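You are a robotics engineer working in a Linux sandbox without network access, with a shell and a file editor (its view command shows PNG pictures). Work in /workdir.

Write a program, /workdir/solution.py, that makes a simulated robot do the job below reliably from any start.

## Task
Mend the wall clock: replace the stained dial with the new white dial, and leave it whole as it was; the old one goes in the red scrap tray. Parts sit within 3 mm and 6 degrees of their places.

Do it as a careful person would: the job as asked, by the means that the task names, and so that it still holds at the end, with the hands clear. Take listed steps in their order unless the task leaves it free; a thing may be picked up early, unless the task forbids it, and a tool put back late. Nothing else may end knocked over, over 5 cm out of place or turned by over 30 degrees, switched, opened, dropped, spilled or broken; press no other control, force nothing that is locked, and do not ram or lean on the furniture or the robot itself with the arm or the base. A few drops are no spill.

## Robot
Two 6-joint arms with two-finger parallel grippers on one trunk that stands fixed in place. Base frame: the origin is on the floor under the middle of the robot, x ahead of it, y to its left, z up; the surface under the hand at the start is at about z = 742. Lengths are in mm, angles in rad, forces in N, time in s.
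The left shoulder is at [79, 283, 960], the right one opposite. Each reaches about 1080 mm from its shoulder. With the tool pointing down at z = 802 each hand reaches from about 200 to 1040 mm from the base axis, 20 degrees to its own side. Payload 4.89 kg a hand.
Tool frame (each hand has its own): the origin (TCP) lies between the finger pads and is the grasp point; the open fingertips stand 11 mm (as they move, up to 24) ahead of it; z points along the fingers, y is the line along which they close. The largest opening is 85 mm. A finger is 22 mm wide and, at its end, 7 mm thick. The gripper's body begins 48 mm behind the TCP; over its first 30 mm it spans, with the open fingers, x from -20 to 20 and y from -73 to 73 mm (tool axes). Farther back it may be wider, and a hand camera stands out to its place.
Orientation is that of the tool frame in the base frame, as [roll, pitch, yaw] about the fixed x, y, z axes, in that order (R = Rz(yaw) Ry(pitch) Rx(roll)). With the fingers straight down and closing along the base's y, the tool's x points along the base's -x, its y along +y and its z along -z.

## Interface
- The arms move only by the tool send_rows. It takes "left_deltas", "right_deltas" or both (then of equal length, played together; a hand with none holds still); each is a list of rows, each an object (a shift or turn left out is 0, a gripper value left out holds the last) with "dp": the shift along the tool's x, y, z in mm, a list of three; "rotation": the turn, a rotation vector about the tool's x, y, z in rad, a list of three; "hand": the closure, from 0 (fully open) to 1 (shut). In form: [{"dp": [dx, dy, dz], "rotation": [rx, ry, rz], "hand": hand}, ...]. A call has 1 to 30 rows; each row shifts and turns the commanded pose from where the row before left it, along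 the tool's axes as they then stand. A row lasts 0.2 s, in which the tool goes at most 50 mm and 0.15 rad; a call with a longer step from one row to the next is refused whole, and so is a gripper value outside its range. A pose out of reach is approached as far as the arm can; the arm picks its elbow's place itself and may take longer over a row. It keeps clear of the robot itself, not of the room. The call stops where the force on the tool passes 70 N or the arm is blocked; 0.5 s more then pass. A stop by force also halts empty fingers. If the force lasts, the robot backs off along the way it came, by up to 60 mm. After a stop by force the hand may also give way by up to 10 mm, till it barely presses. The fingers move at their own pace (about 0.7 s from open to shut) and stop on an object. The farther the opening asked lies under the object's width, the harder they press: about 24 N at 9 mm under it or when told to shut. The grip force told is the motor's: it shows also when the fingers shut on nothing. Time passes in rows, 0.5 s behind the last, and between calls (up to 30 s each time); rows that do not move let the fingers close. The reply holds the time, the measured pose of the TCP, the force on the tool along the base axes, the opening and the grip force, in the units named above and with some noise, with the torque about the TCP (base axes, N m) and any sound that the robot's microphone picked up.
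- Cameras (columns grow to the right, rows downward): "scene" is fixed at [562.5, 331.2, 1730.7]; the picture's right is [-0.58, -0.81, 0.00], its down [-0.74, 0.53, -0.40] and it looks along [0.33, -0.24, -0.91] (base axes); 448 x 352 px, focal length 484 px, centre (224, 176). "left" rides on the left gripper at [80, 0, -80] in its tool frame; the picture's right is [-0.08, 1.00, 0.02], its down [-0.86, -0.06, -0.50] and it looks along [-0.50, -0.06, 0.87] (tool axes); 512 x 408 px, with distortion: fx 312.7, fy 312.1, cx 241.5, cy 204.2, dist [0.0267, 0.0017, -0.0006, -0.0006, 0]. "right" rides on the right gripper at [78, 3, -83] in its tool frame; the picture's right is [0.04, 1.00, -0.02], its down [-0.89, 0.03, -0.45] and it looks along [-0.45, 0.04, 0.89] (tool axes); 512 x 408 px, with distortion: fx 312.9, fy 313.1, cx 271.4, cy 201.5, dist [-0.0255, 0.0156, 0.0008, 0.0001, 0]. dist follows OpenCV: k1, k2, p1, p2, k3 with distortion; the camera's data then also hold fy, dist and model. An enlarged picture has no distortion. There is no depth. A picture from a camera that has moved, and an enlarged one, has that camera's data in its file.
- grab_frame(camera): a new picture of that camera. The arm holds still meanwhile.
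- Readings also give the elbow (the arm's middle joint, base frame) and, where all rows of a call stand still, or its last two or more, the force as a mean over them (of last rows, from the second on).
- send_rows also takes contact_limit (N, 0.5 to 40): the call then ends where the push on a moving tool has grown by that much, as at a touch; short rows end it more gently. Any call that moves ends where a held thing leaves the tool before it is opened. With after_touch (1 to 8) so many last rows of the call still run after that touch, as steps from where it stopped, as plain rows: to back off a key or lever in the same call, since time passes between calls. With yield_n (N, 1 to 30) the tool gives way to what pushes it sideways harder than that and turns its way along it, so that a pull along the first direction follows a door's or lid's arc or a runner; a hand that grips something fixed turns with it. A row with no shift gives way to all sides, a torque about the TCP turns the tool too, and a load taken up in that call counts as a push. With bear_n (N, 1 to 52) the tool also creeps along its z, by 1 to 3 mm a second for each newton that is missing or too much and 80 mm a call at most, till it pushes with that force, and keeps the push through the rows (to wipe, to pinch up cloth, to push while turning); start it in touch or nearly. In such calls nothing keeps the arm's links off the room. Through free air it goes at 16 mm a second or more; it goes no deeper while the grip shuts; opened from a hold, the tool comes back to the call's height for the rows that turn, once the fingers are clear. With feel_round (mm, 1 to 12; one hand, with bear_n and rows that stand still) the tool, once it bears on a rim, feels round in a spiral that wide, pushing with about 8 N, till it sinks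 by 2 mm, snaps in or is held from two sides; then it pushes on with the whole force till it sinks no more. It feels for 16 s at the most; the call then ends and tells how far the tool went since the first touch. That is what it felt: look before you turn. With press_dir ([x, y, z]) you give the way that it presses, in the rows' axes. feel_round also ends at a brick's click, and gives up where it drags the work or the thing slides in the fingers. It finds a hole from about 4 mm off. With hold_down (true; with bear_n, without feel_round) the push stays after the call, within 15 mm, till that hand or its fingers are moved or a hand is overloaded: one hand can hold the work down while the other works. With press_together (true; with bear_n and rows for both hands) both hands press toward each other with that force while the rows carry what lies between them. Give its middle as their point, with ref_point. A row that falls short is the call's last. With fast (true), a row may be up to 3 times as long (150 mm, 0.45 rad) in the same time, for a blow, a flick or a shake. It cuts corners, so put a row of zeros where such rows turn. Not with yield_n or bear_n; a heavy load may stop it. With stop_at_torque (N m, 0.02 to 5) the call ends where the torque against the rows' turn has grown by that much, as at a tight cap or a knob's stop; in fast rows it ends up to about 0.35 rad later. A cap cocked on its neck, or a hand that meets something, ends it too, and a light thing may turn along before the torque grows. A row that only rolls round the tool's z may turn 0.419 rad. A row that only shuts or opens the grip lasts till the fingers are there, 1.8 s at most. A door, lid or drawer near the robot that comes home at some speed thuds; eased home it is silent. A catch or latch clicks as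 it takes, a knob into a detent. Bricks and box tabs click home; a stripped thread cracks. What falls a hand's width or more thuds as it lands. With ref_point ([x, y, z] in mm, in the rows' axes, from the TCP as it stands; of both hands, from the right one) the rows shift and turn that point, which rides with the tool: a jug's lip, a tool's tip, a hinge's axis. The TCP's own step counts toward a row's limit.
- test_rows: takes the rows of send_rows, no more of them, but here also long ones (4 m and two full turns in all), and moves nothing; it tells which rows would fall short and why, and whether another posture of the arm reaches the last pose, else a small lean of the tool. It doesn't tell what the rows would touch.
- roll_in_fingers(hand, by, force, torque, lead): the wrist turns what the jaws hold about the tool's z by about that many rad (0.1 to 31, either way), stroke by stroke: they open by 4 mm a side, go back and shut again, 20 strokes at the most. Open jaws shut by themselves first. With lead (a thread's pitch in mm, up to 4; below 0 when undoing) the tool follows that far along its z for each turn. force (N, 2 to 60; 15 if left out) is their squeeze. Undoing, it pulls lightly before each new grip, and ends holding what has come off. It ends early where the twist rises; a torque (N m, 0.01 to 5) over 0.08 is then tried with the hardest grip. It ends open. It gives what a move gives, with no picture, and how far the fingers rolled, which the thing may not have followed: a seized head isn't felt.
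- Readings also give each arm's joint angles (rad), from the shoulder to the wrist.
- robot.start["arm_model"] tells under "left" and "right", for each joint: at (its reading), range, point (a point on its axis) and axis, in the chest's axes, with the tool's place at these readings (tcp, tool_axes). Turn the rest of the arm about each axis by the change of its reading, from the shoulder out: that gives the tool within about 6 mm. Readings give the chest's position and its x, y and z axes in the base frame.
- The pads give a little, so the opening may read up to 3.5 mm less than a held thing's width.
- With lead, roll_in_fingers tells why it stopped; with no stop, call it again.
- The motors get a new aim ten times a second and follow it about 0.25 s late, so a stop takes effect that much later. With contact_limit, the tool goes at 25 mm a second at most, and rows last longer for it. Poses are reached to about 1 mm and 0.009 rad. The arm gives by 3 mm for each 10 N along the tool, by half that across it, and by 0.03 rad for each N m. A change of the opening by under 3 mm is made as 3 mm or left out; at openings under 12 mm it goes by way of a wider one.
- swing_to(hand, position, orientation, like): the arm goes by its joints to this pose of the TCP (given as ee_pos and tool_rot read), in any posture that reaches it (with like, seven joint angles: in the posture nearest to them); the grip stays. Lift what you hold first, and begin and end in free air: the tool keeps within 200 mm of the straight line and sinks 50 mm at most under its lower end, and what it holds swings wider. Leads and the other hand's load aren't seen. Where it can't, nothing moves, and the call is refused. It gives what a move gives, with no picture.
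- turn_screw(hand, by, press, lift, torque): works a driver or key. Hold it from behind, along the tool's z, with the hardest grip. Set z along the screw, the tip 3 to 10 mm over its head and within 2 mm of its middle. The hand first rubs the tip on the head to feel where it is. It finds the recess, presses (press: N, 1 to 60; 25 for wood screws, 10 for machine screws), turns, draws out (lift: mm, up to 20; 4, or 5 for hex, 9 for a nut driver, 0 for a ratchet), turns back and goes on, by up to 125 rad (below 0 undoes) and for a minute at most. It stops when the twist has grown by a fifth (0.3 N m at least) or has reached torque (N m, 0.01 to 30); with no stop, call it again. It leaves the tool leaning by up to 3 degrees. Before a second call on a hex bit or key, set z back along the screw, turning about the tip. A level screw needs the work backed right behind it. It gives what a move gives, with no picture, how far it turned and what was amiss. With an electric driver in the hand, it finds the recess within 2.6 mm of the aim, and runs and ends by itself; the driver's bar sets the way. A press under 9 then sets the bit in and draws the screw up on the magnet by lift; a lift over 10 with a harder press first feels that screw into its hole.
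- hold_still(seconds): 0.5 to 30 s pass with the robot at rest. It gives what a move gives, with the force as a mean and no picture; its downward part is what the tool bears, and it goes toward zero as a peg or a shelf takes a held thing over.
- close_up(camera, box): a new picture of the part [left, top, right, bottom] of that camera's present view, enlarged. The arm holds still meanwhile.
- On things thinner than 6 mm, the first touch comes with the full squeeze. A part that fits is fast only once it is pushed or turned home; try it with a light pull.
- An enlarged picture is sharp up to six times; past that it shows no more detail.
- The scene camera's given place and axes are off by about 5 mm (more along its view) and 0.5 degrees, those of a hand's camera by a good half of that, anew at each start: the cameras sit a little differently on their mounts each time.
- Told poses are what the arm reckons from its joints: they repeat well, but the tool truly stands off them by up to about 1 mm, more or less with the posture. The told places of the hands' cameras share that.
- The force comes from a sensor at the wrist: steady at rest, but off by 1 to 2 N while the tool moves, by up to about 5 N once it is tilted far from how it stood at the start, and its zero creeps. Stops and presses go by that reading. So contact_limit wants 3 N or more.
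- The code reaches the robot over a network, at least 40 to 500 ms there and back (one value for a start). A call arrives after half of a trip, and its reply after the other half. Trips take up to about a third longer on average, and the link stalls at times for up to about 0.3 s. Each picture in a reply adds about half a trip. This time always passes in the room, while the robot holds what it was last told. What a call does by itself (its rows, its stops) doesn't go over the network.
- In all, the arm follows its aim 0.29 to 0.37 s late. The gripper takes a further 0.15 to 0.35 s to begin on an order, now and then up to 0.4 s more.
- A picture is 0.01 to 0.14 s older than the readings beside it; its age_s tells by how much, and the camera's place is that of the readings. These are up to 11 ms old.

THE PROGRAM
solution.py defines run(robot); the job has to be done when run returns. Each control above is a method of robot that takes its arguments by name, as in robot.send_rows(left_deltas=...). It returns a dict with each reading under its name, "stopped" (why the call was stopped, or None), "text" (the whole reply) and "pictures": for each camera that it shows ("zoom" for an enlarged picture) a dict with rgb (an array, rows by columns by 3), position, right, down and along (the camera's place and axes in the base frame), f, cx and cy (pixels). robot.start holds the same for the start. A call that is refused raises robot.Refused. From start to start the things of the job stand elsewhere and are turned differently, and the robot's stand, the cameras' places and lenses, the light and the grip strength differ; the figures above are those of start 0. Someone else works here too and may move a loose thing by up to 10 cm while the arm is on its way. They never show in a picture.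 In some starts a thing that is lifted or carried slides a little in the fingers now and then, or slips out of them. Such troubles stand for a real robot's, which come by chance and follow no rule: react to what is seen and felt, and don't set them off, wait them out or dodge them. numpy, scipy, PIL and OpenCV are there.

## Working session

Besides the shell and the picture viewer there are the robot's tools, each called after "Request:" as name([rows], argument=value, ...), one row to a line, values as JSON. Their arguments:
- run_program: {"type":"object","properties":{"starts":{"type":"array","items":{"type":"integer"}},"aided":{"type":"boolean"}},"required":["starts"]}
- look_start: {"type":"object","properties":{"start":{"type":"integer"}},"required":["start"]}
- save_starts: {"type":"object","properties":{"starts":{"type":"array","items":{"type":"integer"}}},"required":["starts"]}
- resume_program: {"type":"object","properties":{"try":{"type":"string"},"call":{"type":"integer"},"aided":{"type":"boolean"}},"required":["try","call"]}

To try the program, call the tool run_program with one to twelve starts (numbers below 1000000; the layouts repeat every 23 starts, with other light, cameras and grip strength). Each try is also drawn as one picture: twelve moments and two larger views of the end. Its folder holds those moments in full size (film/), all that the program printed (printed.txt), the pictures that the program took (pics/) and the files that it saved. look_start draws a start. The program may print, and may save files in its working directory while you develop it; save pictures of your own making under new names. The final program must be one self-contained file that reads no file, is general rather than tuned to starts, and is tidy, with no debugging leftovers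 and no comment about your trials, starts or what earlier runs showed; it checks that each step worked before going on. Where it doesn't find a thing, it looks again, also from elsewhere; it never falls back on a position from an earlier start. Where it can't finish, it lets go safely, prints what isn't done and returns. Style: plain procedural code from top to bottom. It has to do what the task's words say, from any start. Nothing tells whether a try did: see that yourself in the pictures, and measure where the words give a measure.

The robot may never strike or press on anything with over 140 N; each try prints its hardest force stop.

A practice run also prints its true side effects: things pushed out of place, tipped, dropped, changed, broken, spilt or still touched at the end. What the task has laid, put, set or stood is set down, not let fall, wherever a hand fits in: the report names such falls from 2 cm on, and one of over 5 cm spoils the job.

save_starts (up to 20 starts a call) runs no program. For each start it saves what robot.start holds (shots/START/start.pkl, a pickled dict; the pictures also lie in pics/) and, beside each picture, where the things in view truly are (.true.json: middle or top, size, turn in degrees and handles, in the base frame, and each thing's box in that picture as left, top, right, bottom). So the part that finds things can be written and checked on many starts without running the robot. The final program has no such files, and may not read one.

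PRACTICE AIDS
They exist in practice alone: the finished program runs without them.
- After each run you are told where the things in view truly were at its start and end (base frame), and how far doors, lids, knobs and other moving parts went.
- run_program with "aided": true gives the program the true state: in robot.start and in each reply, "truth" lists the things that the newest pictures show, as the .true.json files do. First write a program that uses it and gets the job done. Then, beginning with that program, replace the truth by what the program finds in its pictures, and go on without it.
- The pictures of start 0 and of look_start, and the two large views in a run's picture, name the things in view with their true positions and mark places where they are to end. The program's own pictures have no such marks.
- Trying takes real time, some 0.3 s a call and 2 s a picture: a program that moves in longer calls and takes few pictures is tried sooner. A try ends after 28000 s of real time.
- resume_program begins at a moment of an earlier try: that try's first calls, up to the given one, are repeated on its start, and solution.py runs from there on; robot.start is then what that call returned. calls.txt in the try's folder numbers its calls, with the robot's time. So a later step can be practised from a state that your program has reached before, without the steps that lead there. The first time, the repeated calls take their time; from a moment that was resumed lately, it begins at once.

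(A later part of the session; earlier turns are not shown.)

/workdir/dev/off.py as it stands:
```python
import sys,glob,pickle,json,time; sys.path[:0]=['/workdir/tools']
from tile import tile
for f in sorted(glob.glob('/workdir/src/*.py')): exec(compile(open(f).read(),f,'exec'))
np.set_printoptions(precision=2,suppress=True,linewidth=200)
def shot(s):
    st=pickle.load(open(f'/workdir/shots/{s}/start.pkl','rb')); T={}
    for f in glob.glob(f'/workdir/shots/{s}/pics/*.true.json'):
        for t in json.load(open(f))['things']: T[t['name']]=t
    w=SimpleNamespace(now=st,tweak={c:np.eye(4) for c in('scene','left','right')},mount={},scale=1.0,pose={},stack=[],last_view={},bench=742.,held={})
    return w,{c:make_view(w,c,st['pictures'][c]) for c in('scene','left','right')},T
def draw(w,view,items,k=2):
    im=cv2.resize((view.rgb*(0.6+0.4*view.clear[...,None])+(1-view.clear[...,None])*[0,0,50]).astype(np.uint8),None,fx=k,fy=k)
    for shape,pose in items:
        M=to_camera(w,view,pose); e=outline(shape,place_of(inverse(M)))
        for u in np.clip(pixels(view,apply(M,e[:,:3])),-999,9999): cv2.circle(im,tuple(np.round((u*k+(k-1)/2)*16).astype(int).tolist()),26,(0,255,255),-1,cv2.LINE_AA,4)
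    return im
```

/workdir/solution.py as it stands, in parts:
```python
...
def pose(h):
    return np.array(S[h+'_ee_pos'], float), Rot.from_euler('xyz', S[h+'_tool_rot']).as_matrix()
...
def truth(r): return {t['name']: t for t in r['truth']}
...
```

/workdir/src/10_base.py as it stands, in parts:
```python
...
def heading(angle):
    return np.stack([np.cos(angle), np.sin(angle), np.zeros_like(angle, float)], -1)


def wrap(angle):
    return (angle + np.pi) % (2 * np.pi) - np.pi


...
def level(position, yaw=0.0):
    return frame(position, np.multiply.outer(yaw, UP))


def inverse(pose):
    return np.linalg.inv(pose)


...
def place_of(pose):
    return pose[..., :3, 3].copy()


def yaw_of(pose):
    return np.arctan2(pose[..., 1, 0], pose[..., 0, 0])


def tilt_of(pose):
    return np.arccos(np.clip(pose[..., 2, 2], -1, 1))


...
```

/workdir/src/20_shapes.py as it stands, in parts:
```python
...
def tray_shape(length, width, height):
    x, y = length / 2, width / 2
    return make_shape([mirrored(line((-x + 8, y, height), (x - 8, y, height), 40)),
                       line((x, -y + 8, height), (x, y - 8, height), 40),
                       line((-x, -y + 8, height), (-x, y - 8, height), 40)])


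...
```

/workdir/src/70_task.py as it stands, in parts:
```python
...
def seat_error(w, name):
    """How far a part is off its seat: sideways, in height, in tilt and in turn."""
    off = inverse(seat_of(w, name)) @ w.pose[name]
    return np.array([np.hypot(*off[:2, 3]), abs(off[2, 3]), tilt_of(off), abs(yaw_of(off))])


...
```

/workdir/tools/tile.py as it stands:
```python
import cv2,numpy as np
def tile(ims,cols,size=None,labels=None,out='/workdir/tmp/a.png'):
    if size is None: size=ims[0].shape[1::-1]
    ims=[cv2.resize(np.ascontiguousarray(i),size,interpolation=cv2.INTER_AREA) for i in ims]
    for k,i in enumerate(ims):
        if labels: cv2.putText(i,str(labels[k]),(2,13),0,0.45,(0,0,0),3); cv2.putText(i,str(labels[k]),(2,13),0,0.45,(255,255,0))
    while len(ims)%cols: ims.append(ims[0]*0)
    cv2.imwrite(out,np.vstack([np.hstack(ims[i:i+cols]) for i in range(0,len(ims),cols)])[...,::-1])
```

```bash
cd /workdir && df -h . | tail -1 && du -sh runs && python3 - <<'E'
import re
s=open('src/20_shapes.py').read()
s=re.sub(r'def tray_shape.*?\n\n\nDIAL =', 'DIAL =', s, flags=re.S)
open('src/20_shapes.py','w').write(s)
E
cat > dev/hooks.py <<'E'


# ======================= DEV HOOKS
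import pickle, time, traceback, builtins
np.set_printoptions(precision=2, suppress=True, linewidth=220)
_LOG = open('log.txt', 'w'); _TRACE = open('trace.pkl', 'wb'); _S = SimpleNamespace(n=0, truth={}, w=None, views=0, t=0, fmax=0, fresh=set())
_TN = {'clock case': 'case', 'brass hand cap': 'cap', 'cream bezel': 'bezel', 'red scrap tray': 'tray'}
def log(*a): _LOG.write(' '.join(map(str, a)) + '\n'); _LOG.flush()
def print(*a): log('!!!', *a); builtins.print(f'[{_S.n}]', *a)
def _dump(x): pickle.dump(x, _TRACE); _TRACE.flush()
def _truth(r):
    if r.get('truth'): _S.fresh = set()
    for t in r.get('truth') or []:
        if 'centre' in t:
            n = _TN.get(t['name'], t['name']); n = 'bezel' if 'bezel' in n else 'cap' if 'hand cap' in n else n
            _S.truth[n] = t; _S.fresh.add(n)
def _tp(n):
    t = _S.truth[n]; a = np.radians(t['yaw'] + 90)
    return level(np.array([*t['centre'][:2], t['foot_top_z'][0]]) - (n != 'tray') * heading(a) * (t['size'][1] - t['size'][0]) / 2, a)
def _cmp(w, n):
    if n not in w.pose: return f'{n}: unknown'
    s = f"{n} at {place_of(w.pose[n])} yaw {np.degrees(yaw_of(w.pose[n])):.1f} tilt {np.degrees(tilt_of(w.pose[n])):.1f}"
    if n in _S.fresh: s += f"  ERR {place_of(w.pose[n]) - place_of(_tp(n))} yaw {np.degrees(wrap(yaw_of(w.pose[n]) - yaw_of(_tp(n)))):.1f} truetilt {_S.truth[n]['tilt']}"
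    return s
class _Spy:
    def __init__(s, robot): s.r, s.start, s.Refused = robot, robot.start, robot.Refused; _truth(s.start)
    def __getattr__(s, name):
        def call(**kw):
            r = getattr(s.r, name)(**kw); _S.n += 1; _truth(r)
            if name in ('grab_frame', 'close_up'): return r
            _S.t = r['time']
            extra = [l for l in r['text'].split('\n') if not l.startswith(('left', 'right', 'chest', 'time', 'hardest', 'stops so', 'stopped', 'truth'))]
            for h in HANDS:
                if h + '_deltas' in kw or kw.get('hand') == h:
                    rows = kw.get(h + '_deltas', [])
                    log(f"      #{_S.n} t={r['time']:.0f} {h[0]} {len(rows)}r {({k: v for k, v in kw.items() if 'deltas' not in k} or '')} p={r[h+'_ee_pos']} F={r[h+'_force']} gap={r[h+'_finger_gap']}/{r[h+'_grasp_force']:.0f}", (r['stopped'] or '')[:110], [e[:110] for e in extra if e and e not in (r['stopped'] or '')] or '')
            return r
        return call
def _light(x):
    if isinstance(x, SimpleNamespace) and hasattr(x, 'rgb'): return ('view', x.id, x.pose, cv2.imencode('.png', (x.clear * 255).astype(np.uint8))[1].tobytes())
    if isinstance(x, (list, tuple)): return [_light(v) for v in x]
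    if isinstance(x, dict): return {k: _light(v) for k, v in x.items() if k not in ('pictures', 'truth', 'text', 'arm_model')}
    if isinstance(x, np.ndarray) and x.size > 5000: return ('packed', cv2.imencode('.png', x.astype(np.uint16))[1].tobytes())
    return x
_make_view = make_view
def make_view(w, camera, picture):
    v = _make_view(w, camera, picture); v.id = _S.views; _S.views += 1
    _dump(('view', v.id, _S.n, camera, {k: x for k, x in vars(v).items() if k not in ('rgb', 'clear', 'fields')}, cv2.imencode('.png', v.rgb.astype(np.uint8))[1].tobytes(), {n: _S.truth[n] for n in _S.fresh}, _light(v)[3]))
    return v
def _spy(name, tell, snap=True, before=None):
    if name not in globals(): return
    inner = globals()[name]
    def outer(w, *a, **k):
        _S.w = w; t0 = time.process_time()
        if snap: _dump(('call', name, _S.n, _light({k: v for k, v in vars(w).items() if k != 'robot'}), _light(a)))
        if before: log(before(w, *a))
        r = inner(w, *a, **k)
        if tell: log(f"  {name} [{time.process_time() - t0:.1f}s] {tell(w, r, *a)}")
        return r
    globals()[name] = outer
_spy('search', lambda w, r, v, sh, seeds, *a: f"  v{v.id} n={len(seeds)} mark {r[1]:.2f}", False)
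_spy('read_noon', lambda w, r, v, *a: f"  v{v.id} match {r[1]:.2f}", False)
_spy('spot_clock', lambda w, r, *a: f"{r} scale {w.scale:.3f} " + _cmp(w, 'case'))
_spy('survey_clock', lambda w, r, *a: f"scale {w.scale:.4f} true {_S.truth.get('case', {'size': [0, 0]})['size'][1] / 229.3:.4f} tweak {place_of(w.tweak[w.main])} " + _cmp(w, 'case'))
_spy('track_clock', lambda w, r, *a: f"{r} " + _cmp(w, 'case'))
_spy('spot_tray', lambda w, r, *a: f"{r} " + _cmp(w, 'tray') + f" size {getattr(w, 'tray_size', 0)}")
_spy('track_tray', lambda w, r, *a: f"{r} " + _cmp(w, 'tray'))
_spy('spot_white_dial', lambda w, r, *a: f"{r} " + _cmp(w, 'white dial'))
_spy('find_lying', lambda w, r, h, v, n: f"{r} " + _cmp(w, n))
_spy('measure_grip', lambda w, r, *a: _cmp(w, w.held) + f" intool {place_of(inverse(w.grip))}")
_spy('inspect', lambda w, r, h, n: _cmp(w, n) + f" seat {seat_error(w, n) * [1, 1, 57.3, 57.3]}")
_spy('map_bench', lambda w, r, *a: f"front {w.front} wall {w.wall}")
_spy('plan_move', lambda w, r, n, g: f"{r[0]} -> {r[2]} {place_of(r[3])} grip {place_of(r[1])} lean {np.pi - tilt_of(r[1]):.2f}")
_spy('bring', None, True, lambda w, n, g: f"===== {n} -> {g}   (call {_S.n}, t={_S.t})")
for _n in ('mount', 'set_down', 'line_up', 'press_home', 'hold_down'): _spy(_n, None, False, lambda w, *a, _n=_n: f" -- {_n}")
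_run = run
def run(robot):
    try: _run(_Spy(robot))
    except Exception: print(traceback.format_exc()[-900:])
    log(f"END t={_S.t} cpu={time.process_time():.0f} views={_S.views}")
E
cat > build.sh <<'E'
#!/bin/sh
cd /workdir
if [ "$1" = final ]; then cat src/*.py > solution.py; else cat src/*.py dev/hooks.py $1 > solution.py; fi
python3 -m pyflakes solution.py 2>/dev/null | head; python3 -c "compile(open('/workdir/solution.py').read(),'s','exec')"
E
chmod +x build.sh; ./build.sh
cat >> dev/off.py <<'E'
class Trace:
    def __init__(s, d):
        d=glob.glob(f'/workdir/runs/{d}*')[0]; f=open(d+'/trace.pkl','rb'); s.views={}; s.calls=[]
        while True:
            try: r=pickle.load(f)
            except Exception: break
            if r[0]=='view': s.views[r[1]]=r
            else: s.calls.append(r)
    def view(s,i,pose=None,clear=None):
        r=s.views[i]; dec=lambda b:cv2.imdecode(np.frombuffer(b,np.uint8),-1).astype(np.float32)
        v=SimpleNamespace(**r[4],rgb=dec(r[5]),clear=dec(clear or r[7])/255,fields={}); v.n=r[2]; v.camera=r[3]; v.truth=r[6]
        if pose is not None: v.pose=pose
        return v
    def heavy(s,x):
        if isinstance(x,tuple) and len(x) and isinstance(x[0],str) and x[0]=='view': return s.view(*x[1:])
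        if isinstance(x,tuple) and len(x) and isinstance(x[0],str) and x[0]=='packed': return cv2.imdecode(np.frombuffer(x[1],np.uint8),-1).astype(float)
        if isinstance(x,list): return [s.heavy(v) for v in x]
        if isinstance(x,dict): return {k:s.heavy(v) for k,v in x.items()}
        return x.copy() if isinstance(x,np.ndarray) else x
    def state(s,c):
        w=SimpleNamespace(**s.heavy(c[3])); w.n=c[2]; w.trace=s
        return (w,*s.heavy(c[4]))
    def each(s,name,n=None):
        for c in s.calls:
            if c[1]==name and n in (None,c[2]): yield s.state(c)
    def at(s,name,n=None): return next(s.each(name,n))
def _next(w,zoom):
    for i,r in w.trace.views.items():
        if r[2]>w.n and (r[4]['dist'] is None and r[4]['fx']>500 or r[4]['dist'] is None and r[3]!='scene')==zoom:
            w.n=r[2]; return w.trace.view(i)
def look(w,camera):
    w.last_view[camera]=_next(w,False); return w.last_view[camera]
def look_closely(w,camera,points): return _next(w,True)
def true_pose(v,n):
    t=v.truth[n]; a=np.radians(t['yaw']+90)
    return level(np.array([*t['centre'][:2],t['foot_top_z'][0]])-(n!='tray')*heading(a)*(t['size'][1]-t['size'][0])/2,a)
E
```

```text
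/dev/vda        252G  1.5G   80G   2% /
116M	runs
```

Request:
run_program(starts=[0,2,4], aided=true)

```text
start 0: the program ran to its end; ended at 396 s after 239 calls; force stops 0; side effects: none; picture: runs/008_start0/film.png
truly, at the start (base frame, mm): clock case middle [869.0, 41.0, 775.0], turned -99.0 degrees; white dial middle [885.0, -181.0, 750.0], turned 91.0 degrees; hour hand middle [852.0, 30.0, 784.0], turned 171.0 degrees; minute hand middle [878.0, 40.0, 794.0], turned -99.0 degrees; brass hand cap middle [854.0, 44.0, 808.0], turned -99.0 degrees; cream bezel middle [854.0, 44.0, 786.0], turned -99.0 degrees; stained dial middle [859.0, 43.0, 784.0], turned -99.0 degrees; scrap top [914.0, 304.0, 746.0], turned -104.0 degrees; red scrap tray middle [914.0, 304.0, 755.0], turned -104.0 degrees; green paint sample middle [648.0, -467.0, 761.0], turned -127.0 degrees
truly, at the end (base frame, mm): clock case middle [869.0, 41.0, 775.0], turned -99.0 degrees; white dial middle [858.0, 43.0, 784.0], turned -99.0 degrees; hour hand middle [852.0, 30.0, 784.0], turned 172.0 degrees; minute hand middle [877.0, 40.0, 794.0], turned -99.0 degrees; brass hand cap middle [854.0, 43.0, 809.0], turned -99.0 degrees; cream bezel middle [854.0, 44.0, 787.0], turned -99.0 degrees; stained dial middle [922.0, 316.0, 754.0], turned -64.0 degrees; scrap top [914.0, 304.0, 746.0], turned -104.0 degrees; green paint sample middle [648.0, -467.0, 761.0], turned -127.0 degrees
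[124] white dial: stopped in row 3 (right hand): the held thing left the tool; the commanded pose is now the measured one
[213] no click
[235] no click

start 2: the program ran to its end; ended at 120 s after 65 calls; force stops 0; side effects: kit stamp was pushed out of place; ck bezel is still touched; picture: runs/008_start2/film.png
truly, at the start (base frame, mm): clock case middle [835.0, -49.0, 777.0], turned -99.0 degrees; white dial middle [767.0, -277.0, 755.0], turned 170.0 degrees; hour hand middle [819.0, -60.0, 786.0], turned 171.0 degrees; minute hand middle [843.0, -50.0, 795.0], turned -99.0 degrees; brass hand cap middle [821.0, -47.0, 808.0], turned -99.0 degrees; cream bezel middle [821.0, -47.0, 788.0], turned -99.0 degrees; stained dial middle [825.0, -48.0, 786.0], turned -99.0 degrees; scrap top [943.0, 232.0, 751.0], turned -94.0 degrees; green paint sample middle [617.0, -455.0, 769.0], turned -136.0 degrees; fern stamp middle [723.0, -507.0, 759.0], turned -64.0 degrees
truly, at the end (base frame, mm): clock case middle [440.0, -205.0, 1023.0], turned -109.0 degrees; white dial middle [767.0, -277.0, 755.0], turned 170.0 degrees; hour hand middle [422.0, -212.0, 1032.0], turned 161.0 degrees; minute hand middle [448.0, -207.0, 1041.0], turned -109.0 degrees; brass hand cap middle [428.0, -200.0, 1054.0], turned -109.0 degrees; cream bezel middle [427.0, -200.0, 1034.0], turned -109.0 degrees; stained dial middle [431.0, -201.0, 1032.0], turned -109.0 degrees; scrap top [943.0, 232.0, 751.0], turned -94.0 degrees; green paint sample middle [617.0, -455.0, 769.0], turned -136.0 degrees
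[28] no pop
[34] bezel: the bezel did not come to stand at the right height
[39] bezel: the bezel did not come to stand at the right height
[44] bezel: the bezel did not come to stand at the right height
[49] bezel: the bezel did not come to stand at the right height
[54] bezel: the bezel did not come to stand at the right height
[59] bezel: the bezel did not come to stand at the right height
[64] bezel: the bezel did not come to stand at the right height
[64] Stopped: the bezel could not be brought to the bench. Not done: bezel to the bench, cap to the bench, minute hand to the bench, hour hand to the bench, stained dial to the tray, white dial to the clock, hour hand to the clock, minute hand to the clock, cap to the clock, bezel to the clock

start 4: the program ran to its end; ended at 98 s after 59 calls; force stops 0; side effects: ck bezel is still touched; picture: runs/008_start4/film.png
truly, at the start (base frame, mm): clock case middle [856.0, 131.0, 772.0], turned -82.0 degrees; white dial middle [905.0, -155.0, 747.0], turned 100.0 degrees; hour hand middle [843.0, 115.0, 781.0], turned -172.0 degrees; minute hand middle [864.0, 132.0, 792.0], turned -82.0 degrees; brass hand cap middle [841.0, 129.0, 806.0], turned -82.0 degrees; cream bezel middle [841.0, 129.0, 783.0], turned -82.0 degrees; stained dial middle [845.0, 129.0, 781.0], turned -82.0 degrees; scrap top [909.0, 462.0, 743.0], turned -98.0 degrees
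truly, at the end (base frame, mm): clock case middle [445.0, 353.0, 1022.0], turned -70.0 degrees; white dial middle [905.0, -155.0, 747.0], turned 100.0 degrees; hour hand middle [435.0, 335.0, 1031.0], turned -160.0 degrees; minute hand middle [451.0, 357.0, 1042.0], turned -70.0 degrees; brass hand cap middle [428.0, 349.0, 1054.0], turned -70.0 degrees; cream bezel middle [430.0, 348.0, 1032.0], turned -70.0 degrees; stained dial middle [434.0, 350.0, 1030.0], turned -70.0 degrees; scrap top [909.0, 463.0, 743.0], turned -99.0 degrees; green paint sample middle [749.0, -346.0, 760.0], turned -74.0 degrees
truly, parts that move: brown carton left wall turns from 90 (shut) to 0 (open) degrees: 2 at the start, 2 to 2 on the way, 2 at the end; brown carton left top flap turns from 90 (shut) to 0 (open) degrees: 0 at the start, 0 to 0 on the way, 0 at the end
[25] no pop
[31] bezel: the bezel did not come to stand at the right height
[36] bezel: the bezel did not come to stand at the right height
[40] bezel: the bezel did not come to stand at the right height
[45] bezel: the bezel did not come to stand at the right height
[49] bezel: the bezel did not come to stand at the right height
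[53] bezel: the bezel did not come to stand at the right height
[58] bezel: the bezel did not come to stand at the right height
[58] Stopped: the bezel could not be brought to the bench. Not done: bezel to the bench, cap to the bench, minute hand to the bench, hour hand to the bench, stained dial to the tray, white dial to the clock, hour hand to the clock, minute hand to the clock, cap to the clock, bezel to the clock
```

```bash
cd /workdir && cut -c1-230 runs/008_start0/log.txt | grep -v '^      #' | head -230
```

```text
  search [0.5s]   v4 n=70767 mark 0.54
  spot_clock [0.5s] True scale 1.054 case at [859.84  48.36 742.  ] yaw 0.0 tilt 0.0  ERR [6.15 4.94 0.  ] yaw 9.0 truetilt 0
  map_bench [0.8s] front (array([1.  , 0.01, 0.  ]), np.float64(580.3993036224039)) wall (array([ 0.01, -1.  , -0.  ]), np.float64(-550.1040006231369))
  search [0.3s]   v5 n=8463 mark 0.65
  search [0.3s]   v6 n=8463 mark 0.59
  search [0.4s]   v7 n=8463 mark 0.63
  search [0.3s]   v8 n=8463 mark 0.68
  read_noon [0.0s]   v5 match 0.58
  read_noon [0.0s]   v6 match 0.52
  read_noon [0.0s]   v7 match 0.51
  read_noon [0.0s]   v8 match 0.58
  survey_clock [1.6s] scale 1.0495 true 1.0467 tweak [ 2.14 -1.35  2.22] case at [854.48  43.48 741.45] yaw -8.9 tilt 0.0  ERR [ 0.79  0.06 -0.55] yaw 0.1 truetilt 0
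  search [0.1s]   v9 n=759 mark 0.63
  spot_tray [0.0s] True tray at [914.22 305.31 741.45] yaw 75.6 tilt 0.0 size [202.  165.7]
  search [0.1s]   v12 n=441 mark 0.78
  read_noon [0.0s]   v12 match 0.69
  spot_white_dial [0.1s] True white dial at [ 891.43 -181.42  741.45] yaw -179.1 tilt 0.0  ERR [ 1.43 -0.51 -0.55] yaw -0.1 truetilt 0
  map_bench [0.8s] front (array([1.  , 0.01, 0.  ]), np.float64(577.9778323918001)) wall (array([ 0.01, -1.  , -0.  ]), np.float64(-551.2943163359395))
===== bezel -> bench   (call 18, t=26.2)
  plan_move [0.1s] left -> bench [688.   200.   741.45] grip [-0.   76.83 43.95] lean 0.00
  search [0.1s]   v13 n=29 mark 0.73
  track_clock [0.1s] True case at [854.03  43.52 741.48] yaw -8.9 tilt 0.0  ERR [ 0.33  0.09 -0.52] yaw 0.1 truetilt 0
 -- line_up
  search [0.2s]   v14 n=3213 mark 0.68
  measure_grip [0.2s] bezel at [687.26 199.81 785.9 ] yaw -8.8 tilt 0.6  ERR [-0.74 -0.19 -0.1 ] yaw 0.2 truetilt 0 intool [ -0.77 -77.06  44.13]
 -- set_down
  search [0.2s]   v15 n=69 mark 0.97
  find_lying [0.2s] True bezel at [687.31 199.46 741.73] yaw -8.9 tilt 0.0  ERR [ 0.31 -0.54 -0.27] yaw 0.1 truetilt 0
===== cap -> bench   (call 37, t=61.2)
  plan_move [0.2s] left -> bench [688.    -4.   741.45] grip [-0.   -0.   25.49] lean 0.00
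  search [0.1s]   v16 n=29 mark 0.61
  track_clock [0.1s] True case at [854.51  43.37 741.38] yaw -9.0 tilt 0.0  ERR [ 0.82 -0.06 -0.62] yaw 0.0 truetilt 0
 -- line_up
  search [0.2s]   v18 n=819 mark 0.75
  measure_grip [0.2s] cap at [688.23  -3.5  786.08] yaw -8.9 tilt 0.1  ERR [ 0.23 -0.5   0.08] yaw 0.1 truetilt 0 intool [ 0.02  0.   26.16]
 -- set_down
  search [0.1s]   v19 n=149 mark 0.82
  find_lying [0.2s] True cap at [688.46  -3.85 741.15] yaw -9.0 tilt 0.0  ERR [ 0.46  0.15 -0.85] yaw 0.0 truetilt 0
===== minute hand -> bench   (call 56, t=91.2)
  plan_move [0.1s] left -> bench [ 724.   -100.    741.45] grip [-0.   -0.   25.43] lean 0.00
  search [0.1s]   v21 n=29 mark 0.62
  track_clock [0.1s] True case at [854.41  43.55 741.33] yaw -9.0 tilt 0.0  ERR [ 0.71  0.12 -0.67] yaw 0.0 truetilt 0
 -- line_up
  search [0.2s]   v23 n=5733 mark 0.85
  measure_grip [0.2s] minute hand at [ 724.96 -101.61  785.08] yaw -8.8 tilt 0.7  ERR [ 0.17 -0.29  0.08] yaw 0.2 truetilt 0 intool [-0.1  -0.01 25.65]
 -- set_down
  search [0.1s]   v24 n=447 mark 0.82
  find_lying [0.2s] True minute hand at [ 724.7  -100.39  741.27] yaw -8.7 tilt 0.0  ERR [-0.09 -0.07 -0.73] yaw 0.3 truetilt 0
===== hour hand -> bench   (call 77, t=123.0)
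  plan_move [0.1s] left -> bench [ 676.   -160.    741.45] grip [-0.   -0.   25.43] lean 0.00
  search [0.1s]   v26 n=29 mark 0.70
  track_clock [0.1s] True case at [854.49  43.48 741.39] yaw -8.9 tilt 0.0  ERR [ 0.8   0.05 -0.61] yaw 0.1 truetilt 0
 -- line_up
  search [0.2s]   v28 n=5733 mark 0.89
  measure_grip [0.2s] hour hand at [ 676.09 -159.81  785.38] yaw -99.3 tilt 0.4  ERR [-0.1  -0.64 -0.62] yaw -0.3 truetilt 0 intool [-1.34  0.02 26.06]
 -- set_down
  search [0.1s]   v29 n=447 mark 0.80
  find_lying [0.2s] True hour hand at [ 676.25 -158.33  741.15] yaw -99.3 tilt 0.0  ERR [ 0.06 -0.16 -0.85] yaw -0.3 truetilt 0
===== stained dial -> tray   (call 95, t=153.8)
  plan_move [0.1s] left -> tray [916.81 315.37 745.45] grip [-34.4  -59.58  28.23] lean 0.20
  search [0.1s]   v31 n=29 mark 0.69
  track_clock [0.1s] True case at [854.94  43.34 741.48] yaw -9.0 tilt 0.0  ERR [ 1.25 -0.08 -0.52] yaw 0.0 truetilt 0
 -- line_up
  search [0.1s]   v32 n=3213 mark 0.68
  read_noon [0.0s]   v32 match 0.64
  measure_grip [0.2s] stained dial at [915.8  315.79 787.93] yaw 26.1 tilt 1.2  ERR [ 0.3  -0.02  0.93] yaw 0.1 truetilt 1 intool [ 0.92 61.42 41.2 ]
  track_tray [0.3s] True tray at [916.16 304.82 741.45] yaw 75.6 tilt 0.0  ERR [ 2.16  0.82 -0.55] yaw 89.6 truetilt 0
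 -- set_down
  search [0.1s]   v33 n=69 mark 0.67
  read_noon [0.0s]   v33 match 0.66
  find_lying [0.1s] True stained dial at [918.34 313.74 745.77] yaw 25.6 tilt 0.0  ERR [ 0.84 -0.07 -0.23] yaw -0.4 truetilt 0
===== white dial -> clock   (call 113, t=187.0)
  plan_move [0.0s] right -> clock [854.94  43.34 775.06] grip [-29.54 -62.88  30.4 ] lean 0.44
  search [0.1s]   v34 n=69 mark 0.80
  read_noon [0.0s]   v34 match 0.71
  find_lying [0.1s] True white dial at [ 889.21 -181.72  741.41] yaw -179.4 tilt 0.0  ERR [-0.79 -0.81 -0.59] yaw -0.4 truetilt 0
 -- line_up
!!! white dial: stopped in row 3 (right hand): the held thing left the tool; the commanded pose is now the measured one
  plan_move [0.0s] right -> clock [854.94  43.34 775.06] grip [-29.54 -62.88  30.4 ] lean 0.44
  search [0.1s]   v35 n=69 mark 0.67
  read_noon [0.0s]   v35 match 0.71
  find_lying [0.2s] True white dial at [ 891.23 -182.5   741.21] yaw -176.7 tilt 0.0  ERR [-0.76 -0.85 -0.79] yaw -0.7 truetilt 0
 -- line_up
  search [0.2s]   v36 n=3213 mark 0.79
  read_noon [0.0s]   v36 match 0.71
  measure_grip [0.2s] white dial at [852.91  43.52 832.48] yaw -6.4 tilt 2.1  ERR [ 0.88 -0.01  2.48] yaw -0.4 truetilt 2 intool [-8.43 62.39 41.06]
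  search [0.0s]   v36 n=29 mark 0.52
  track_clock [0.1s] True case at [852.68  42.84 741.45] yaw -9.6 tilt 0.0  ERR [-1.02 -0.59 -0.55] yaw -0.6 truetilt 0
 -- mount
  search [0.1s]   v37 n=29 mark 0.78
  track_clock [0.1s] True case at [853.84  43.64 741.44] yaw -9.5 tilt 0.0  ERR [ 0.15  0.21 -0.56] yaw -0.5 truetilt 0
  search [0.0s]   v37 n=13 mark 0.75
  read_noon [0.0s]   v37 match 0.72
  inspect [0.2s] white dial at [853.86  43.8  774.74] yaw -9.6 tilt 0.0  ERR [ 0.8   0.02 -0.26] yaw -0.6 truetilt 0 seat [0.17 0.28 0.03 0.03]
===== hour hand -> clock   (call 144, t=245.0)
  plan_move [0.0s] left -> clock [853.84  43.64 778.17] grip [-0.   -0.   25.43] lean 0.00
  search [0.1s]   v38 n=447 mark 0.80
  find_lying [0.1s] True hour hand at [ 676.27 -158.28  741.11] yaw -99.3 tilt 0.0  ERR [ 0.08 -0.11 -0.89] yaw -0.3 truetilt 0
 -- line_up
  search [0.2s]   v41 n=5733 mark 0.88
  measure_grip [0.2s] hour hand at [855.12  42.57 831.29] yaw -100.1 tilt 0.6  ERR [-0.31 -0.22 -0.71] yaw -0.1 truetilt 0 intool [-1.68  0.03 25.33]
  search [0.1s]   v40 n=29 mark 0.73
  track_clock [0.1s] True case at [854.12  43.2  741.22] yaw -8.9 tilt 0.0  ERR [ 0.43 -0.22 -0.78] yaw 0.1 truetilt 0
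 -- mount
  search [0.1s]   v42 n=29 mark 0.73
  track_clock [0.1s] True case at [854.37  43.67 741.28] yaw -8.9 tilt 0.0  ERR [ 0.68  0.24 -0.72] yaw 0.1 truetilt 0
  search [0.1s]   v43 n=279 mark 0.84
  inspect [0.2s] hour hand at [854.17  43.75 777.75] yaw -98.5 tilt 0.6  ERR [ 0.23 -0.11 -0.25] yaw -0.5 truetilt 0 seat [0.21 0.27 0.56 0.48]
===== minute hand -> clock   (call 170, t=286.7)
  plan_move [0.0s] left -> clock [854.37  43.67 788.51] grip [-0.   -0.   25.43] lean 0.00
  search [0.1s]   v44 n=447 mark 0.84
  find_lying [0.2s] True minute hand at [ 724.81 -100.3   741.4 ] yaw -8.7 tilt 0.0  ERR [ 0.02  0.03 -0.6 ] yaw 0.3 truetilt 0
 -- line_up
  search [0.2s]   v47 n=5733 mark 0.78
  measure_grip [0.2s] minute hand at [855.52  44.42 831.61] yaw -9.9 tilt 0.6  ERR [ 0.67 -0.66 -0.39] yaw 0.1 truetilt 0 intool [-0.4   0.02 25.87]
  search [0.1s]   v46 n=29 mark 0.64
  track_clock [0.1s] True case at [854.43  43.53 741.37] yaw -9.4 tilt 0.0  ERR [ 0.74  0.11 -0.63] yaw -0.4 truetilt 0
 -- mount
  search [0.1s]   v48 n=29 mark 0.65
  track_clock [0.1s] True case at [854.01  43.07 741.54] yaw -9.4 tilt 0.0  ERR [ 0.32 -0.36 -0.46] yaw -0.4 truetilt 0
  search [0.1s]   v49 n=279 mark 0.82
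  inspect [0.3s] minute hand at [854.06  43.   788.43] yaw -9.3 tilt 0.3  ERR [ 0.27 -0.68 -0.57] yaw -0.3 truetilt 0 seat [0.08 0.34 0.31 0.09]
===== cap -> clock   (call 193, t=321.4)
  plan_move [0.0s] left -> clock [854.01  43.07 800.  ] grip [-0.   -0.   25.49] lean 0.00
  search [0.1s]   v50 n=149 mark 0.77
  find_lying [0.2s] True cap at [688.53  -4.01 741.31] yaw -9.0 tilt 0.0  ERR [ 0.53 -0.01 -0.69] yaw 0.0 truetilt 0
 -- line_up
  search [0.1s]   v53 n=819 mark 0.80
  measure_grip [0.1s] cap at [853.54  42.28 831.68] yaw -9.4 tilt 0.3  ERR [ 0.54 -0.72 -0.32] yaw -0.4 truetilt 0 intool [-0.02 -0.01 26.06]
  search [0.1s]   v52 n=29 mark 0.68
  track_clock [0.1s] True case at [853.94  43.25 741.38] yaw -9.2 tilt 0.0  ERR [ 0.25 -0.18 -0.62] yaw -0.2 truetilt 0
 -- mount
!!! no click
  search [0.1s]   v54 n=29 mark 0.64
  track_clock [0.2s] True case at [854.64  43.24 741.58] yaw -9.9 tilt 0.0  ERR [ 0.95 -0.19 -0.42] yaw -0.9 truetilt 0
  search [0.1s]   v55 n=9 mark 0.78
  inspect [0.3s] cap at [854.66  43.2  800.05] yaw -9.9 tilt 0.3  ERR [ 0.66  0.2  -0.95] yaw -0.9 truetilt 0 seat [0.04 0.01 0.27 0.  ]
===== bezel -> clock   (call 217, t=355.5)
  plan_move [0.0s] left -> clock [854.64  43.24 768.86] grip [-0.   76.83 43.95] lean 0.00
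  search [0.2s]   v56 n=69 mark 0.97
  find_lying [0.2s] True bezel at [687.12 199.4  741.87] yaw -8.9 tilt 0.0  ERR [ 0.12 -0.6  -0.13] yaw 0.1 truetilt 0
 -- line_up
  search [0.2s]   v57 n=3213 mark 0.69
  measure_grip [0.2s] bezel at [854.75  43.25 831.52] yaw -9.9 tilt 0.4  ERR [-0.25  0.25 -0.48] yaw 0.1 truetilt 0 intool [ -0.13 -76.92  45.9 ]
  search [0.1s]   v57 n=29 mark 0.75
  track_clock [0.1s] True case at [854.42  42.67 741.48] yaw -8.9 tilt 0.0  ERR [ 0.72 -0.75 -0.52] yaw 0.1 truetilt 0
 -- mount
!!! no click
  search [0.1s]   v58 n=29 mark 0.75
  track_clock [0.1s] True case at [853.9   43.12 741.58] yaw -9.1 tilt 0.0  ERR [ 0.21 -0.3  -0.42] yaw -0.1 truetilt 0
  search [0.0s]   v58 n=13 mark 0.91
  inspect [0.2s] bezel at [853.94  43.44 770.01] yaw -9.1 tilt 0.1  ERR [-0.06 -0.56  0.01] yaw -0.1 truetilt 0 seat [0.32 1.14 0.14 0.  ]
END t=395.7 cpu=13 views=59
```

View /workdir/runs/008_start0/film.png

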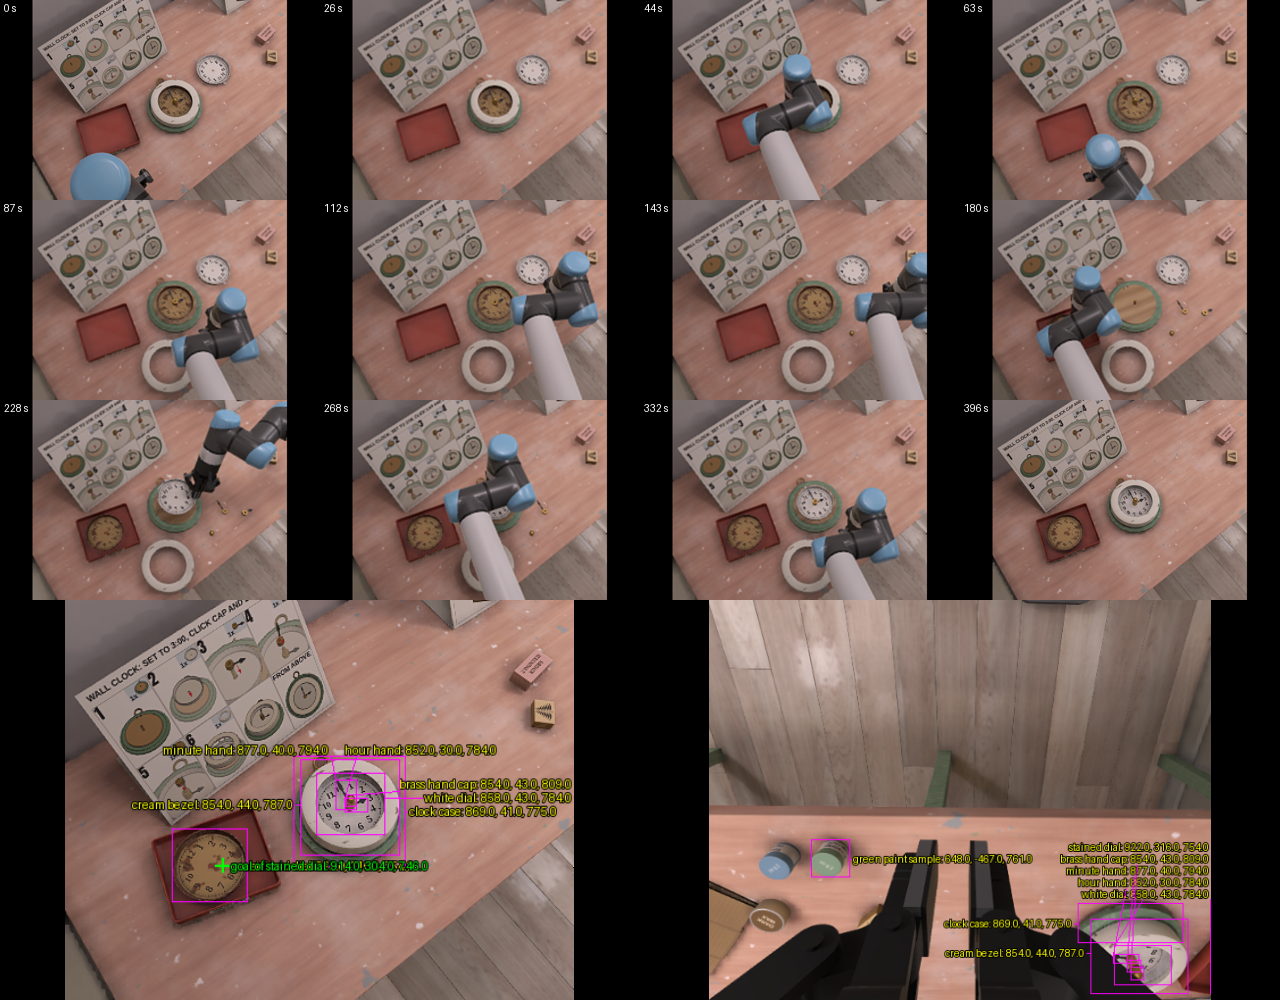

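```bash
cd /workdir && f() { awk -v a=$2 -v b=$3 '{ if (match($0,/#[0-9]+/)) n=substr($0,RSTART+1,RLENGTH-1)+0; if (n>=a && n<=b) print }' runs/$1/log.txt | sed 's/^ *//; s/stopped in row/ST/; s/the commanded pose.*//' | cut -c1-220; }; declare -f f > tools/f.sh; f 008_start0 22 30; echo; f 008_start0 42 48; echo;  f 008_start0 116 143;echo; f 008_start0 160 168; echo; f 008_start0 208 215; echo; f 008_start0 229 237
```

```text
#22 t=35 l 2r  p=[865.6, 119.9, 832.9] F=[0.0, 0.2, -0.3] gap=40.5/0  
#23 t=36 l 2r  p=[866.6, 119.3, 832.8] F=[0.8, 0.7, -0.8] gap=40.5/0  
#24 t=37 l 2r  p=[865.3, 119.0, 832.7] F=[0.4, 0.6, -0.4] gap=40.5/0  
#25 t=39 l 7r {'contact_limit': 5} p=[865.5, 119.3, 812.9] F=[0.4, 0.0, -0.1] gap=40.5/0  
#26 t=40 l 2r  p=[865.6, 119.8, 813.1] F=[0.7, 2.8, -0.2] gap=28.1/24  
#27 t=44 l 12r  p=[865.6, 119.2, 818.7] F=[0.5, -0.4, -1.3] gap=28.1/24  ['heard: pop']
#28 t=47 l 11r  p=[865.6, 119.3, 859.2] F=[0.6, 0.3, -1.8] gap=28.1/24  
-- line_up
#29 t=48 l 2r  p=[865.6, 119.4, 873.4] F=[0.6, 0.2, -1.3] gap=28.1/23  
#30 t=51 l 12r  p=[698.7, 276.1, 830.4] F=[0.7, 0.2, -1.4] gap=28.1/24  
search [0.2s]   v14 n=3213 mark 0.68
measure_grip [0.2s] bezel at [687.26 199.81 785.9 ] yaw -8.8 tilt 0.6  ERR [-0.74 -0.19 -0.1 ] yaw 0.2 truetilt 0 intool [ -0.77 -77.06  44.13]
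-- set_down

#42 t=69 l 2r  p=[854.7, 43.0, 845.3] F=[0.2, 0.7, -0.8] gap=30.4/0  
#43 t=71 l 7r {'contact_limit': 5} p=[854.5, 43.2, 825.5] F=[-0.1, -0.2, -0.1] gap=30.4/0  
#44 t=73 l 2r  p=[854.6, 43.4, 825.6] F=[0.6, 0.6, 0.0] gap=16.8/24  
#45 t=76 l 12r  p=[855.2, 43.3, 832.0] F=[0.1, -0.1, -0.6] gap=16.8/24  ['heard: pop']
#46 t=77 l 4r  p=[855.0, 43.1, 841.1] F=[-0.3, 0.1, -0.6] gap=16.8/24  
-- line_up
#47 t=80 l 10r  p=[688.5, -3.4, 811.9] F=[0.4, 0.0, -0.4] gap=16.8/24  
search [0.2s]   v18 n=819 mark 0.75
measure_grip [0.2s] cap at [688.23  -3.5  786.08] yaw -8.9 tilt 0.1  ERR [ 0.23 -0.5   0.08] yaw 0.1 truetilt 0 intool [ 0.02  0.   26.16]
-- set_down

#117 t=198 r 6r  p=[917.8, -118.9, 791.5] F=[-0.7, 0.9, -0.5] gap=12.8/0  
#118 t=200 r 2r  p=[917.8, -118.8, 791.5] F=[-0.8, 1.2, -0.3] gap=12.8/0  
#119 t=201 r 2r  p=[918.5, -117.7, 791.5] F=[-0.7, 1.2, 0.1] gap=12.8/0  
#120 t=202 r 2r  p=[918.1, -118.9, 792.4] F=[-0.9, 2.4, -0.3] gap=12.8/0  
#121 t=204 r 7r {'contact_limit': 5} p=[918.1, -118.8, 772.0] F=[-0.5, 1.7, 0.1] gap=12.8/0  
#122 t=205 r 2r  p=[918.2, -118.8, 771.8] F=[-0.5, 2.2, -0.2] gap=2.4/19  
#123 t=207 r 6r  p=[917.5, -119.0, 792.3] F=[-0.9, 1.0, -0.8] gap=2.4/18  
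-- line_up
#124 t=209 r 3r  p=[917.5, -119.2, 811.7] F=[-0.6, 1.2, -0.4] gap=0.0/19 ST 3 (right hand): the held thing left the tool; 
!!! white dial: ST 3 (right hand): the held thing left the tool; 
plan_move [0.0s] right -> clock [854.94  43.34 775.06] grip [-29.54 -62.88  30.4 ] lean 0.44
#125 t=210 r 3r  p=[917.7, -119.3, 827.0] F=[-1.2, 1.2, 0.1] gap=0.0/19  
#126 t=212 r 6r  p=[917.7, -119.3, 827.0] F=[-1.0, 0.9, -0.3] gap=12.8/0  
search [0.1s]   v35 n=69 mark 0.67
read_noon [0.0s]   v35 match 0.71
find_lying [0.2s] True white dial at [ 891.23 -182.5   741.21] yaw -176.7 tilt 0.0  ERR [-0.76 -0.85 -0.79] yaw -0.7 truetilt 0
#128 t=214 r 6r  p=[917.1, -117.9, 791.9] F=[-1.0, 1.4, 0.1] gap=12.8/0  
#129 t=216 r 7r {'contact_limit': 5} p=[916.9, -117.6, 771.5] F=[-0.5, 1.6, 0.1] gap=12.8/0  
#130 t=218 r 2r  p=[916.9, -117.6, 771.5] F=[-0.9, 1.8, -0.1] gap=2.7/19  
#131 t=220 r 6r  p=[916.7, -118.8, 791.1] F=[-1.1, 1.5, -1.0] gap=2.7/19  
-- line_up
#132 t=221 r 3r  p=[916.3, -118.3, 810.5] F=[-1.0, 1.9, -1.3] gap=2.7/19  
#133 t=228 r 29r  p=[815.3, -15.4, 860.8] F=[1.1, -0.6, -0.3] gap=2.7/19  
search [0.2s]   v36 n=3213 mark 0.79
read_noon [0.0s]   v36 match 0.71
measure_grip [0.2s] white dial at [852.91  43.52 832.48] yaw -6.4 tilt 2.1  ERR [ 0.88 -0.01  2.48] yaw -0.4 truetilt 2 intool [-8.43 62.39 41.06]
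search [0.0s]   v36 n=29 mark 0.52
track_clock [0.1s] True case at [852.68  42.84 741.45] yaw -9.6 tilt 0.0  ERR [-1.02 -0.59 -0.55] yaw -0.6 truetilt 0
-- mount
#135 t=229 r 3r  p=[812.8, -13.3, 855.4] F=[1.0, -0.2, 0.4] gap=2.7/19  
#136 t=231 r 5r {'contact_limit': 6} p=[812.4, -13.4, 840.7] F=[0.9, -1.1, 0.2] gap=2.7/19  
#137 t=232 r 2r  p=[813.0, -13.7, 841.3] F=[0.9, -1.3, -0.3] gap=2.7/19  
#138 t=233 r 2r  p=[812.9, -13.6, 841.4] F=[0.9, -1.0, -0.2] gap=2.7/19  
#139 t=234 r 2r  p=[813.4, -13.0, 840.4] F=[0.8, -1.1, -0.5] gap=2.7/19  
#140 t=239 r 22r {'contact_limit': 7} p=[812.8, -12.6, 806.9] F=[4.3, 0.1, 1.7] gap=2.7/19  
#141 t=241 r 9r {'contact_limit': 3} p=[813.2, -12.7, 805.6] F=[2.1, -1.0, 1.2] gap=2.7/19 ST 5 (right hand): the force on the tool changed by as much as was asked; 
#142 t=242 r 2r  p=[812.2, -13.2, 805.3] F=[1.0, -0.9, 1.5] gap=12.8/0  
#143 t=245 r 9r  p=[815.3, -17.4, 860.0] F=[1.2, -1.0, 0.5] gap=12.8/0  
search [0.1s]   v37 n=29 mark 0.78
track_clock [0.1s] True case at [853.84  43.64 741.44] yaw -9.5 tilt 0.0  ERR [ 0.15  0.21 -0.56] yaw -0.5 truetilt 0
search [0.0s]   v37 n=13 mark 0.75
read_noon [0.0s]   v37 match 0.72
inspect [0.2s] white dial at [853.86  43.8  774.74] yaw -9.6 tilt 0.0  ERR [ 0.8   0.02 -0.26] yaw -0.6 truetilt 0 seat [0.17 0.28 0.03 0.03]
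===== hour hand -> clock   (call 144, t=245.0)
plan_move [0.0s] left -> clock [853.84  43.64 778.17] grip [-0.   -0.   25.43] lean 0.00

#160 t=270 l 3r  p=[855.0, 45.0, 851.7] F=[0.8, 0.5, -0.8] gap=18.9/24  
#161 t=272 l 5r {'contact_limit': 6} p=[854.9, 45.0, 835.0] F=[0.3, 0.9, -0.7] gap=18.9/24  
#162 t=273 l 2r  p=[854.7, 44.9, 836.1] F=[0.3, 0.2, -1.0] gap=18.9/24  
#163 t=274 l 2r  p=[854.2, 44.1, 836.1] F=[0.4, 0.6, -0.8] gap=18.9/23  
#164 t=275 l 2r  p=[854.0, 44.9, 836.0] F=[-0.1, 0.3, -0.9] gap=18.9/24  
#165 t=280 l 21r {'contact_limit': 7} p=[854.1, 44.8, 805.9] F=[0.3, 0.7, -0.9] gap=18.9/24  
#166 t=283 l 9r {'contact_limit': 3} p=[854.1, 44.5, 803.1] F=[0.7, 0.5, 0.2] gap=18.9/24  
#167 t=284 l 2r  p=[853.4, 45.1, 802.2] F=[-0.3, 0.3, -1.5] gap=32.8/0  
#168 t=287 l 9r  p=[854.0, 44.3, 857.4] F=[0.0, 0.0, -1.3] gap=32.8/0  
search [0.1s]   v42 n=29 mark 0.73
track_clock [0.1s] True case at [854.37  43.67 741.28] yaw -8.9 tilt 0.0  ERR [ 0.68  0.24 -0.72] yaw 0.1 truetilt 0
search [0.1s]   v43 n=279 mark 0.84
inspect [0.2s] hour hand at [854.17  43.75 777.75] yaw -98.5 tilt 0.6  ERR [ 0.23 -0.11 -0.25] yaw -0.5 truetilt 0 seat [0.21 0.27 0.56 0.48]
===== minute hand -> clock   (call 170, t=286.7)
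plan_move [0.0s] left -> clock [854.37  43.67 788.51] grip [-0.   -0.   25.43] lean 0.00

#208 t=341 l 3r  p=[853.9, 42.4, 853.9] F=[0.7, -0.3, -1.7] gap=16.8/24  
#209 t=343 l 6r {'contact_limit': 6} p=[854.1, 42.7, 837.4] F=[0.3, 0.1, -0.5] gap=16.8/24  
#210 t=344 l 2r  p=[853.9, 42.6, 836.4] F=[0.4, 0.5, -0.7] gap=16.8/24  
#211 t=345 l 2r  p=[853.6, 43.9, 837.4] F=[0.1, 0.5, -0.9] gap=16.8/23  
#212 t=346 l 2r  p=[854.3, 43.1, 836.1] F=[0.2, -0.2, -1.3] gap=16.8/24  
#213 t=351 l 22r {'contact_limit': 14} p=[854.6, 43.2, 826.3] F=[-0.1, -0.3, 10.9] gap=16.8/24  
!!! no click
#214 t=353 l 2r  p=[854.6, 43.2, 825.7] F=[-0.2, -0.1, -0.8] gap=30.8/0  
#215 t=356 l 9r  p=[853.3, 42.9, 874.9] F=[0.3, 0.4, -1.3] gap=30.8/0  
search [0.1s]   v54 n=29 mark 0.64
track_clock [0.2s] True case at [854.64  43.24 741.58] yaw -9.9 tilt 0.0  ERR [ 0.95 -0.19 -0.42] yaw -0.9 truetilt 0
search [0.1s]   v55 n=9 mark 0.78
inspect [0.3s] cap at [854.66  43.2  800.05] yaw -9.9 tilt 0.3  ERR [ 0.66  0.2  -0.95] yaw -0.9 truetilt 0 seat [0.04 0.01 0.27 0.  ]
===== bezel -> clock   (call 217, t=355.5)
plan_move [0.0s] left -> clock [854.64  43.24 768.86] grip [-0.   76.83 43.95] lean 0.00

#230 t=376 l 3r  p=[866.4, 118.8, 873.4] F=[0.5, 0.2, -2.1] gap=28.1/24  
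#231 t=379 l 14r {'contact_limit': 6} p=[866.4, 118.4, 823.7] F=[0.4, 0.5, -1.8] gap=28.1/24  
#232 t=380 l 2r  p=[866.4, 118.4, 823.9] F=[0.4, 0.5, -1.9] gap=28.1/24  
#233 t=382 l 2r  p=[865.6, 119.3, 823.3] F=[0.8, -0.1, -1.6] gap=28.1/24  
#234 t=383 l 2r  p=[865.6, 119.3, 823.2] F=[0.8, -0.4, -1.9] gap=28.1/24  
#235 t=387 l 20r {'contact_limit': 14} p=[866.0, 119.4, 814.5] F=[-1.3, 1.1, 10.3] gap=28.1/24  
!!! no click
#236 t=390 l 2r  p=[865.8, 119.4, 815.0] F=[0.9, 0.3, -0.8] gap=40.5/0  
#237 t=392 l 9r  p=[866.2, 118.8, 863.2] F=[0.5, 0.1, -1.7] gap=40.5/0  
search [0.1s]   v58 n=29 mark 0.75
track_clock [0.1s] True case at [853.9   43.12 741.58] yaw -9.1 tilt 0.0  ERR [ 0.21 -0.3  -0.42] yaw -0.1 truetilt 0
search [0.0s]   v58 n=13 mark 0.91
inspect [0.2s] bezel at [853.94  43.44 770.01] yaw -9.1 tilt 0.1  ERR [-0.06 -0.56  0.01] yaw -0.1 truetilt 0 seat [0.32 1.14 0.14 0.  ]
```

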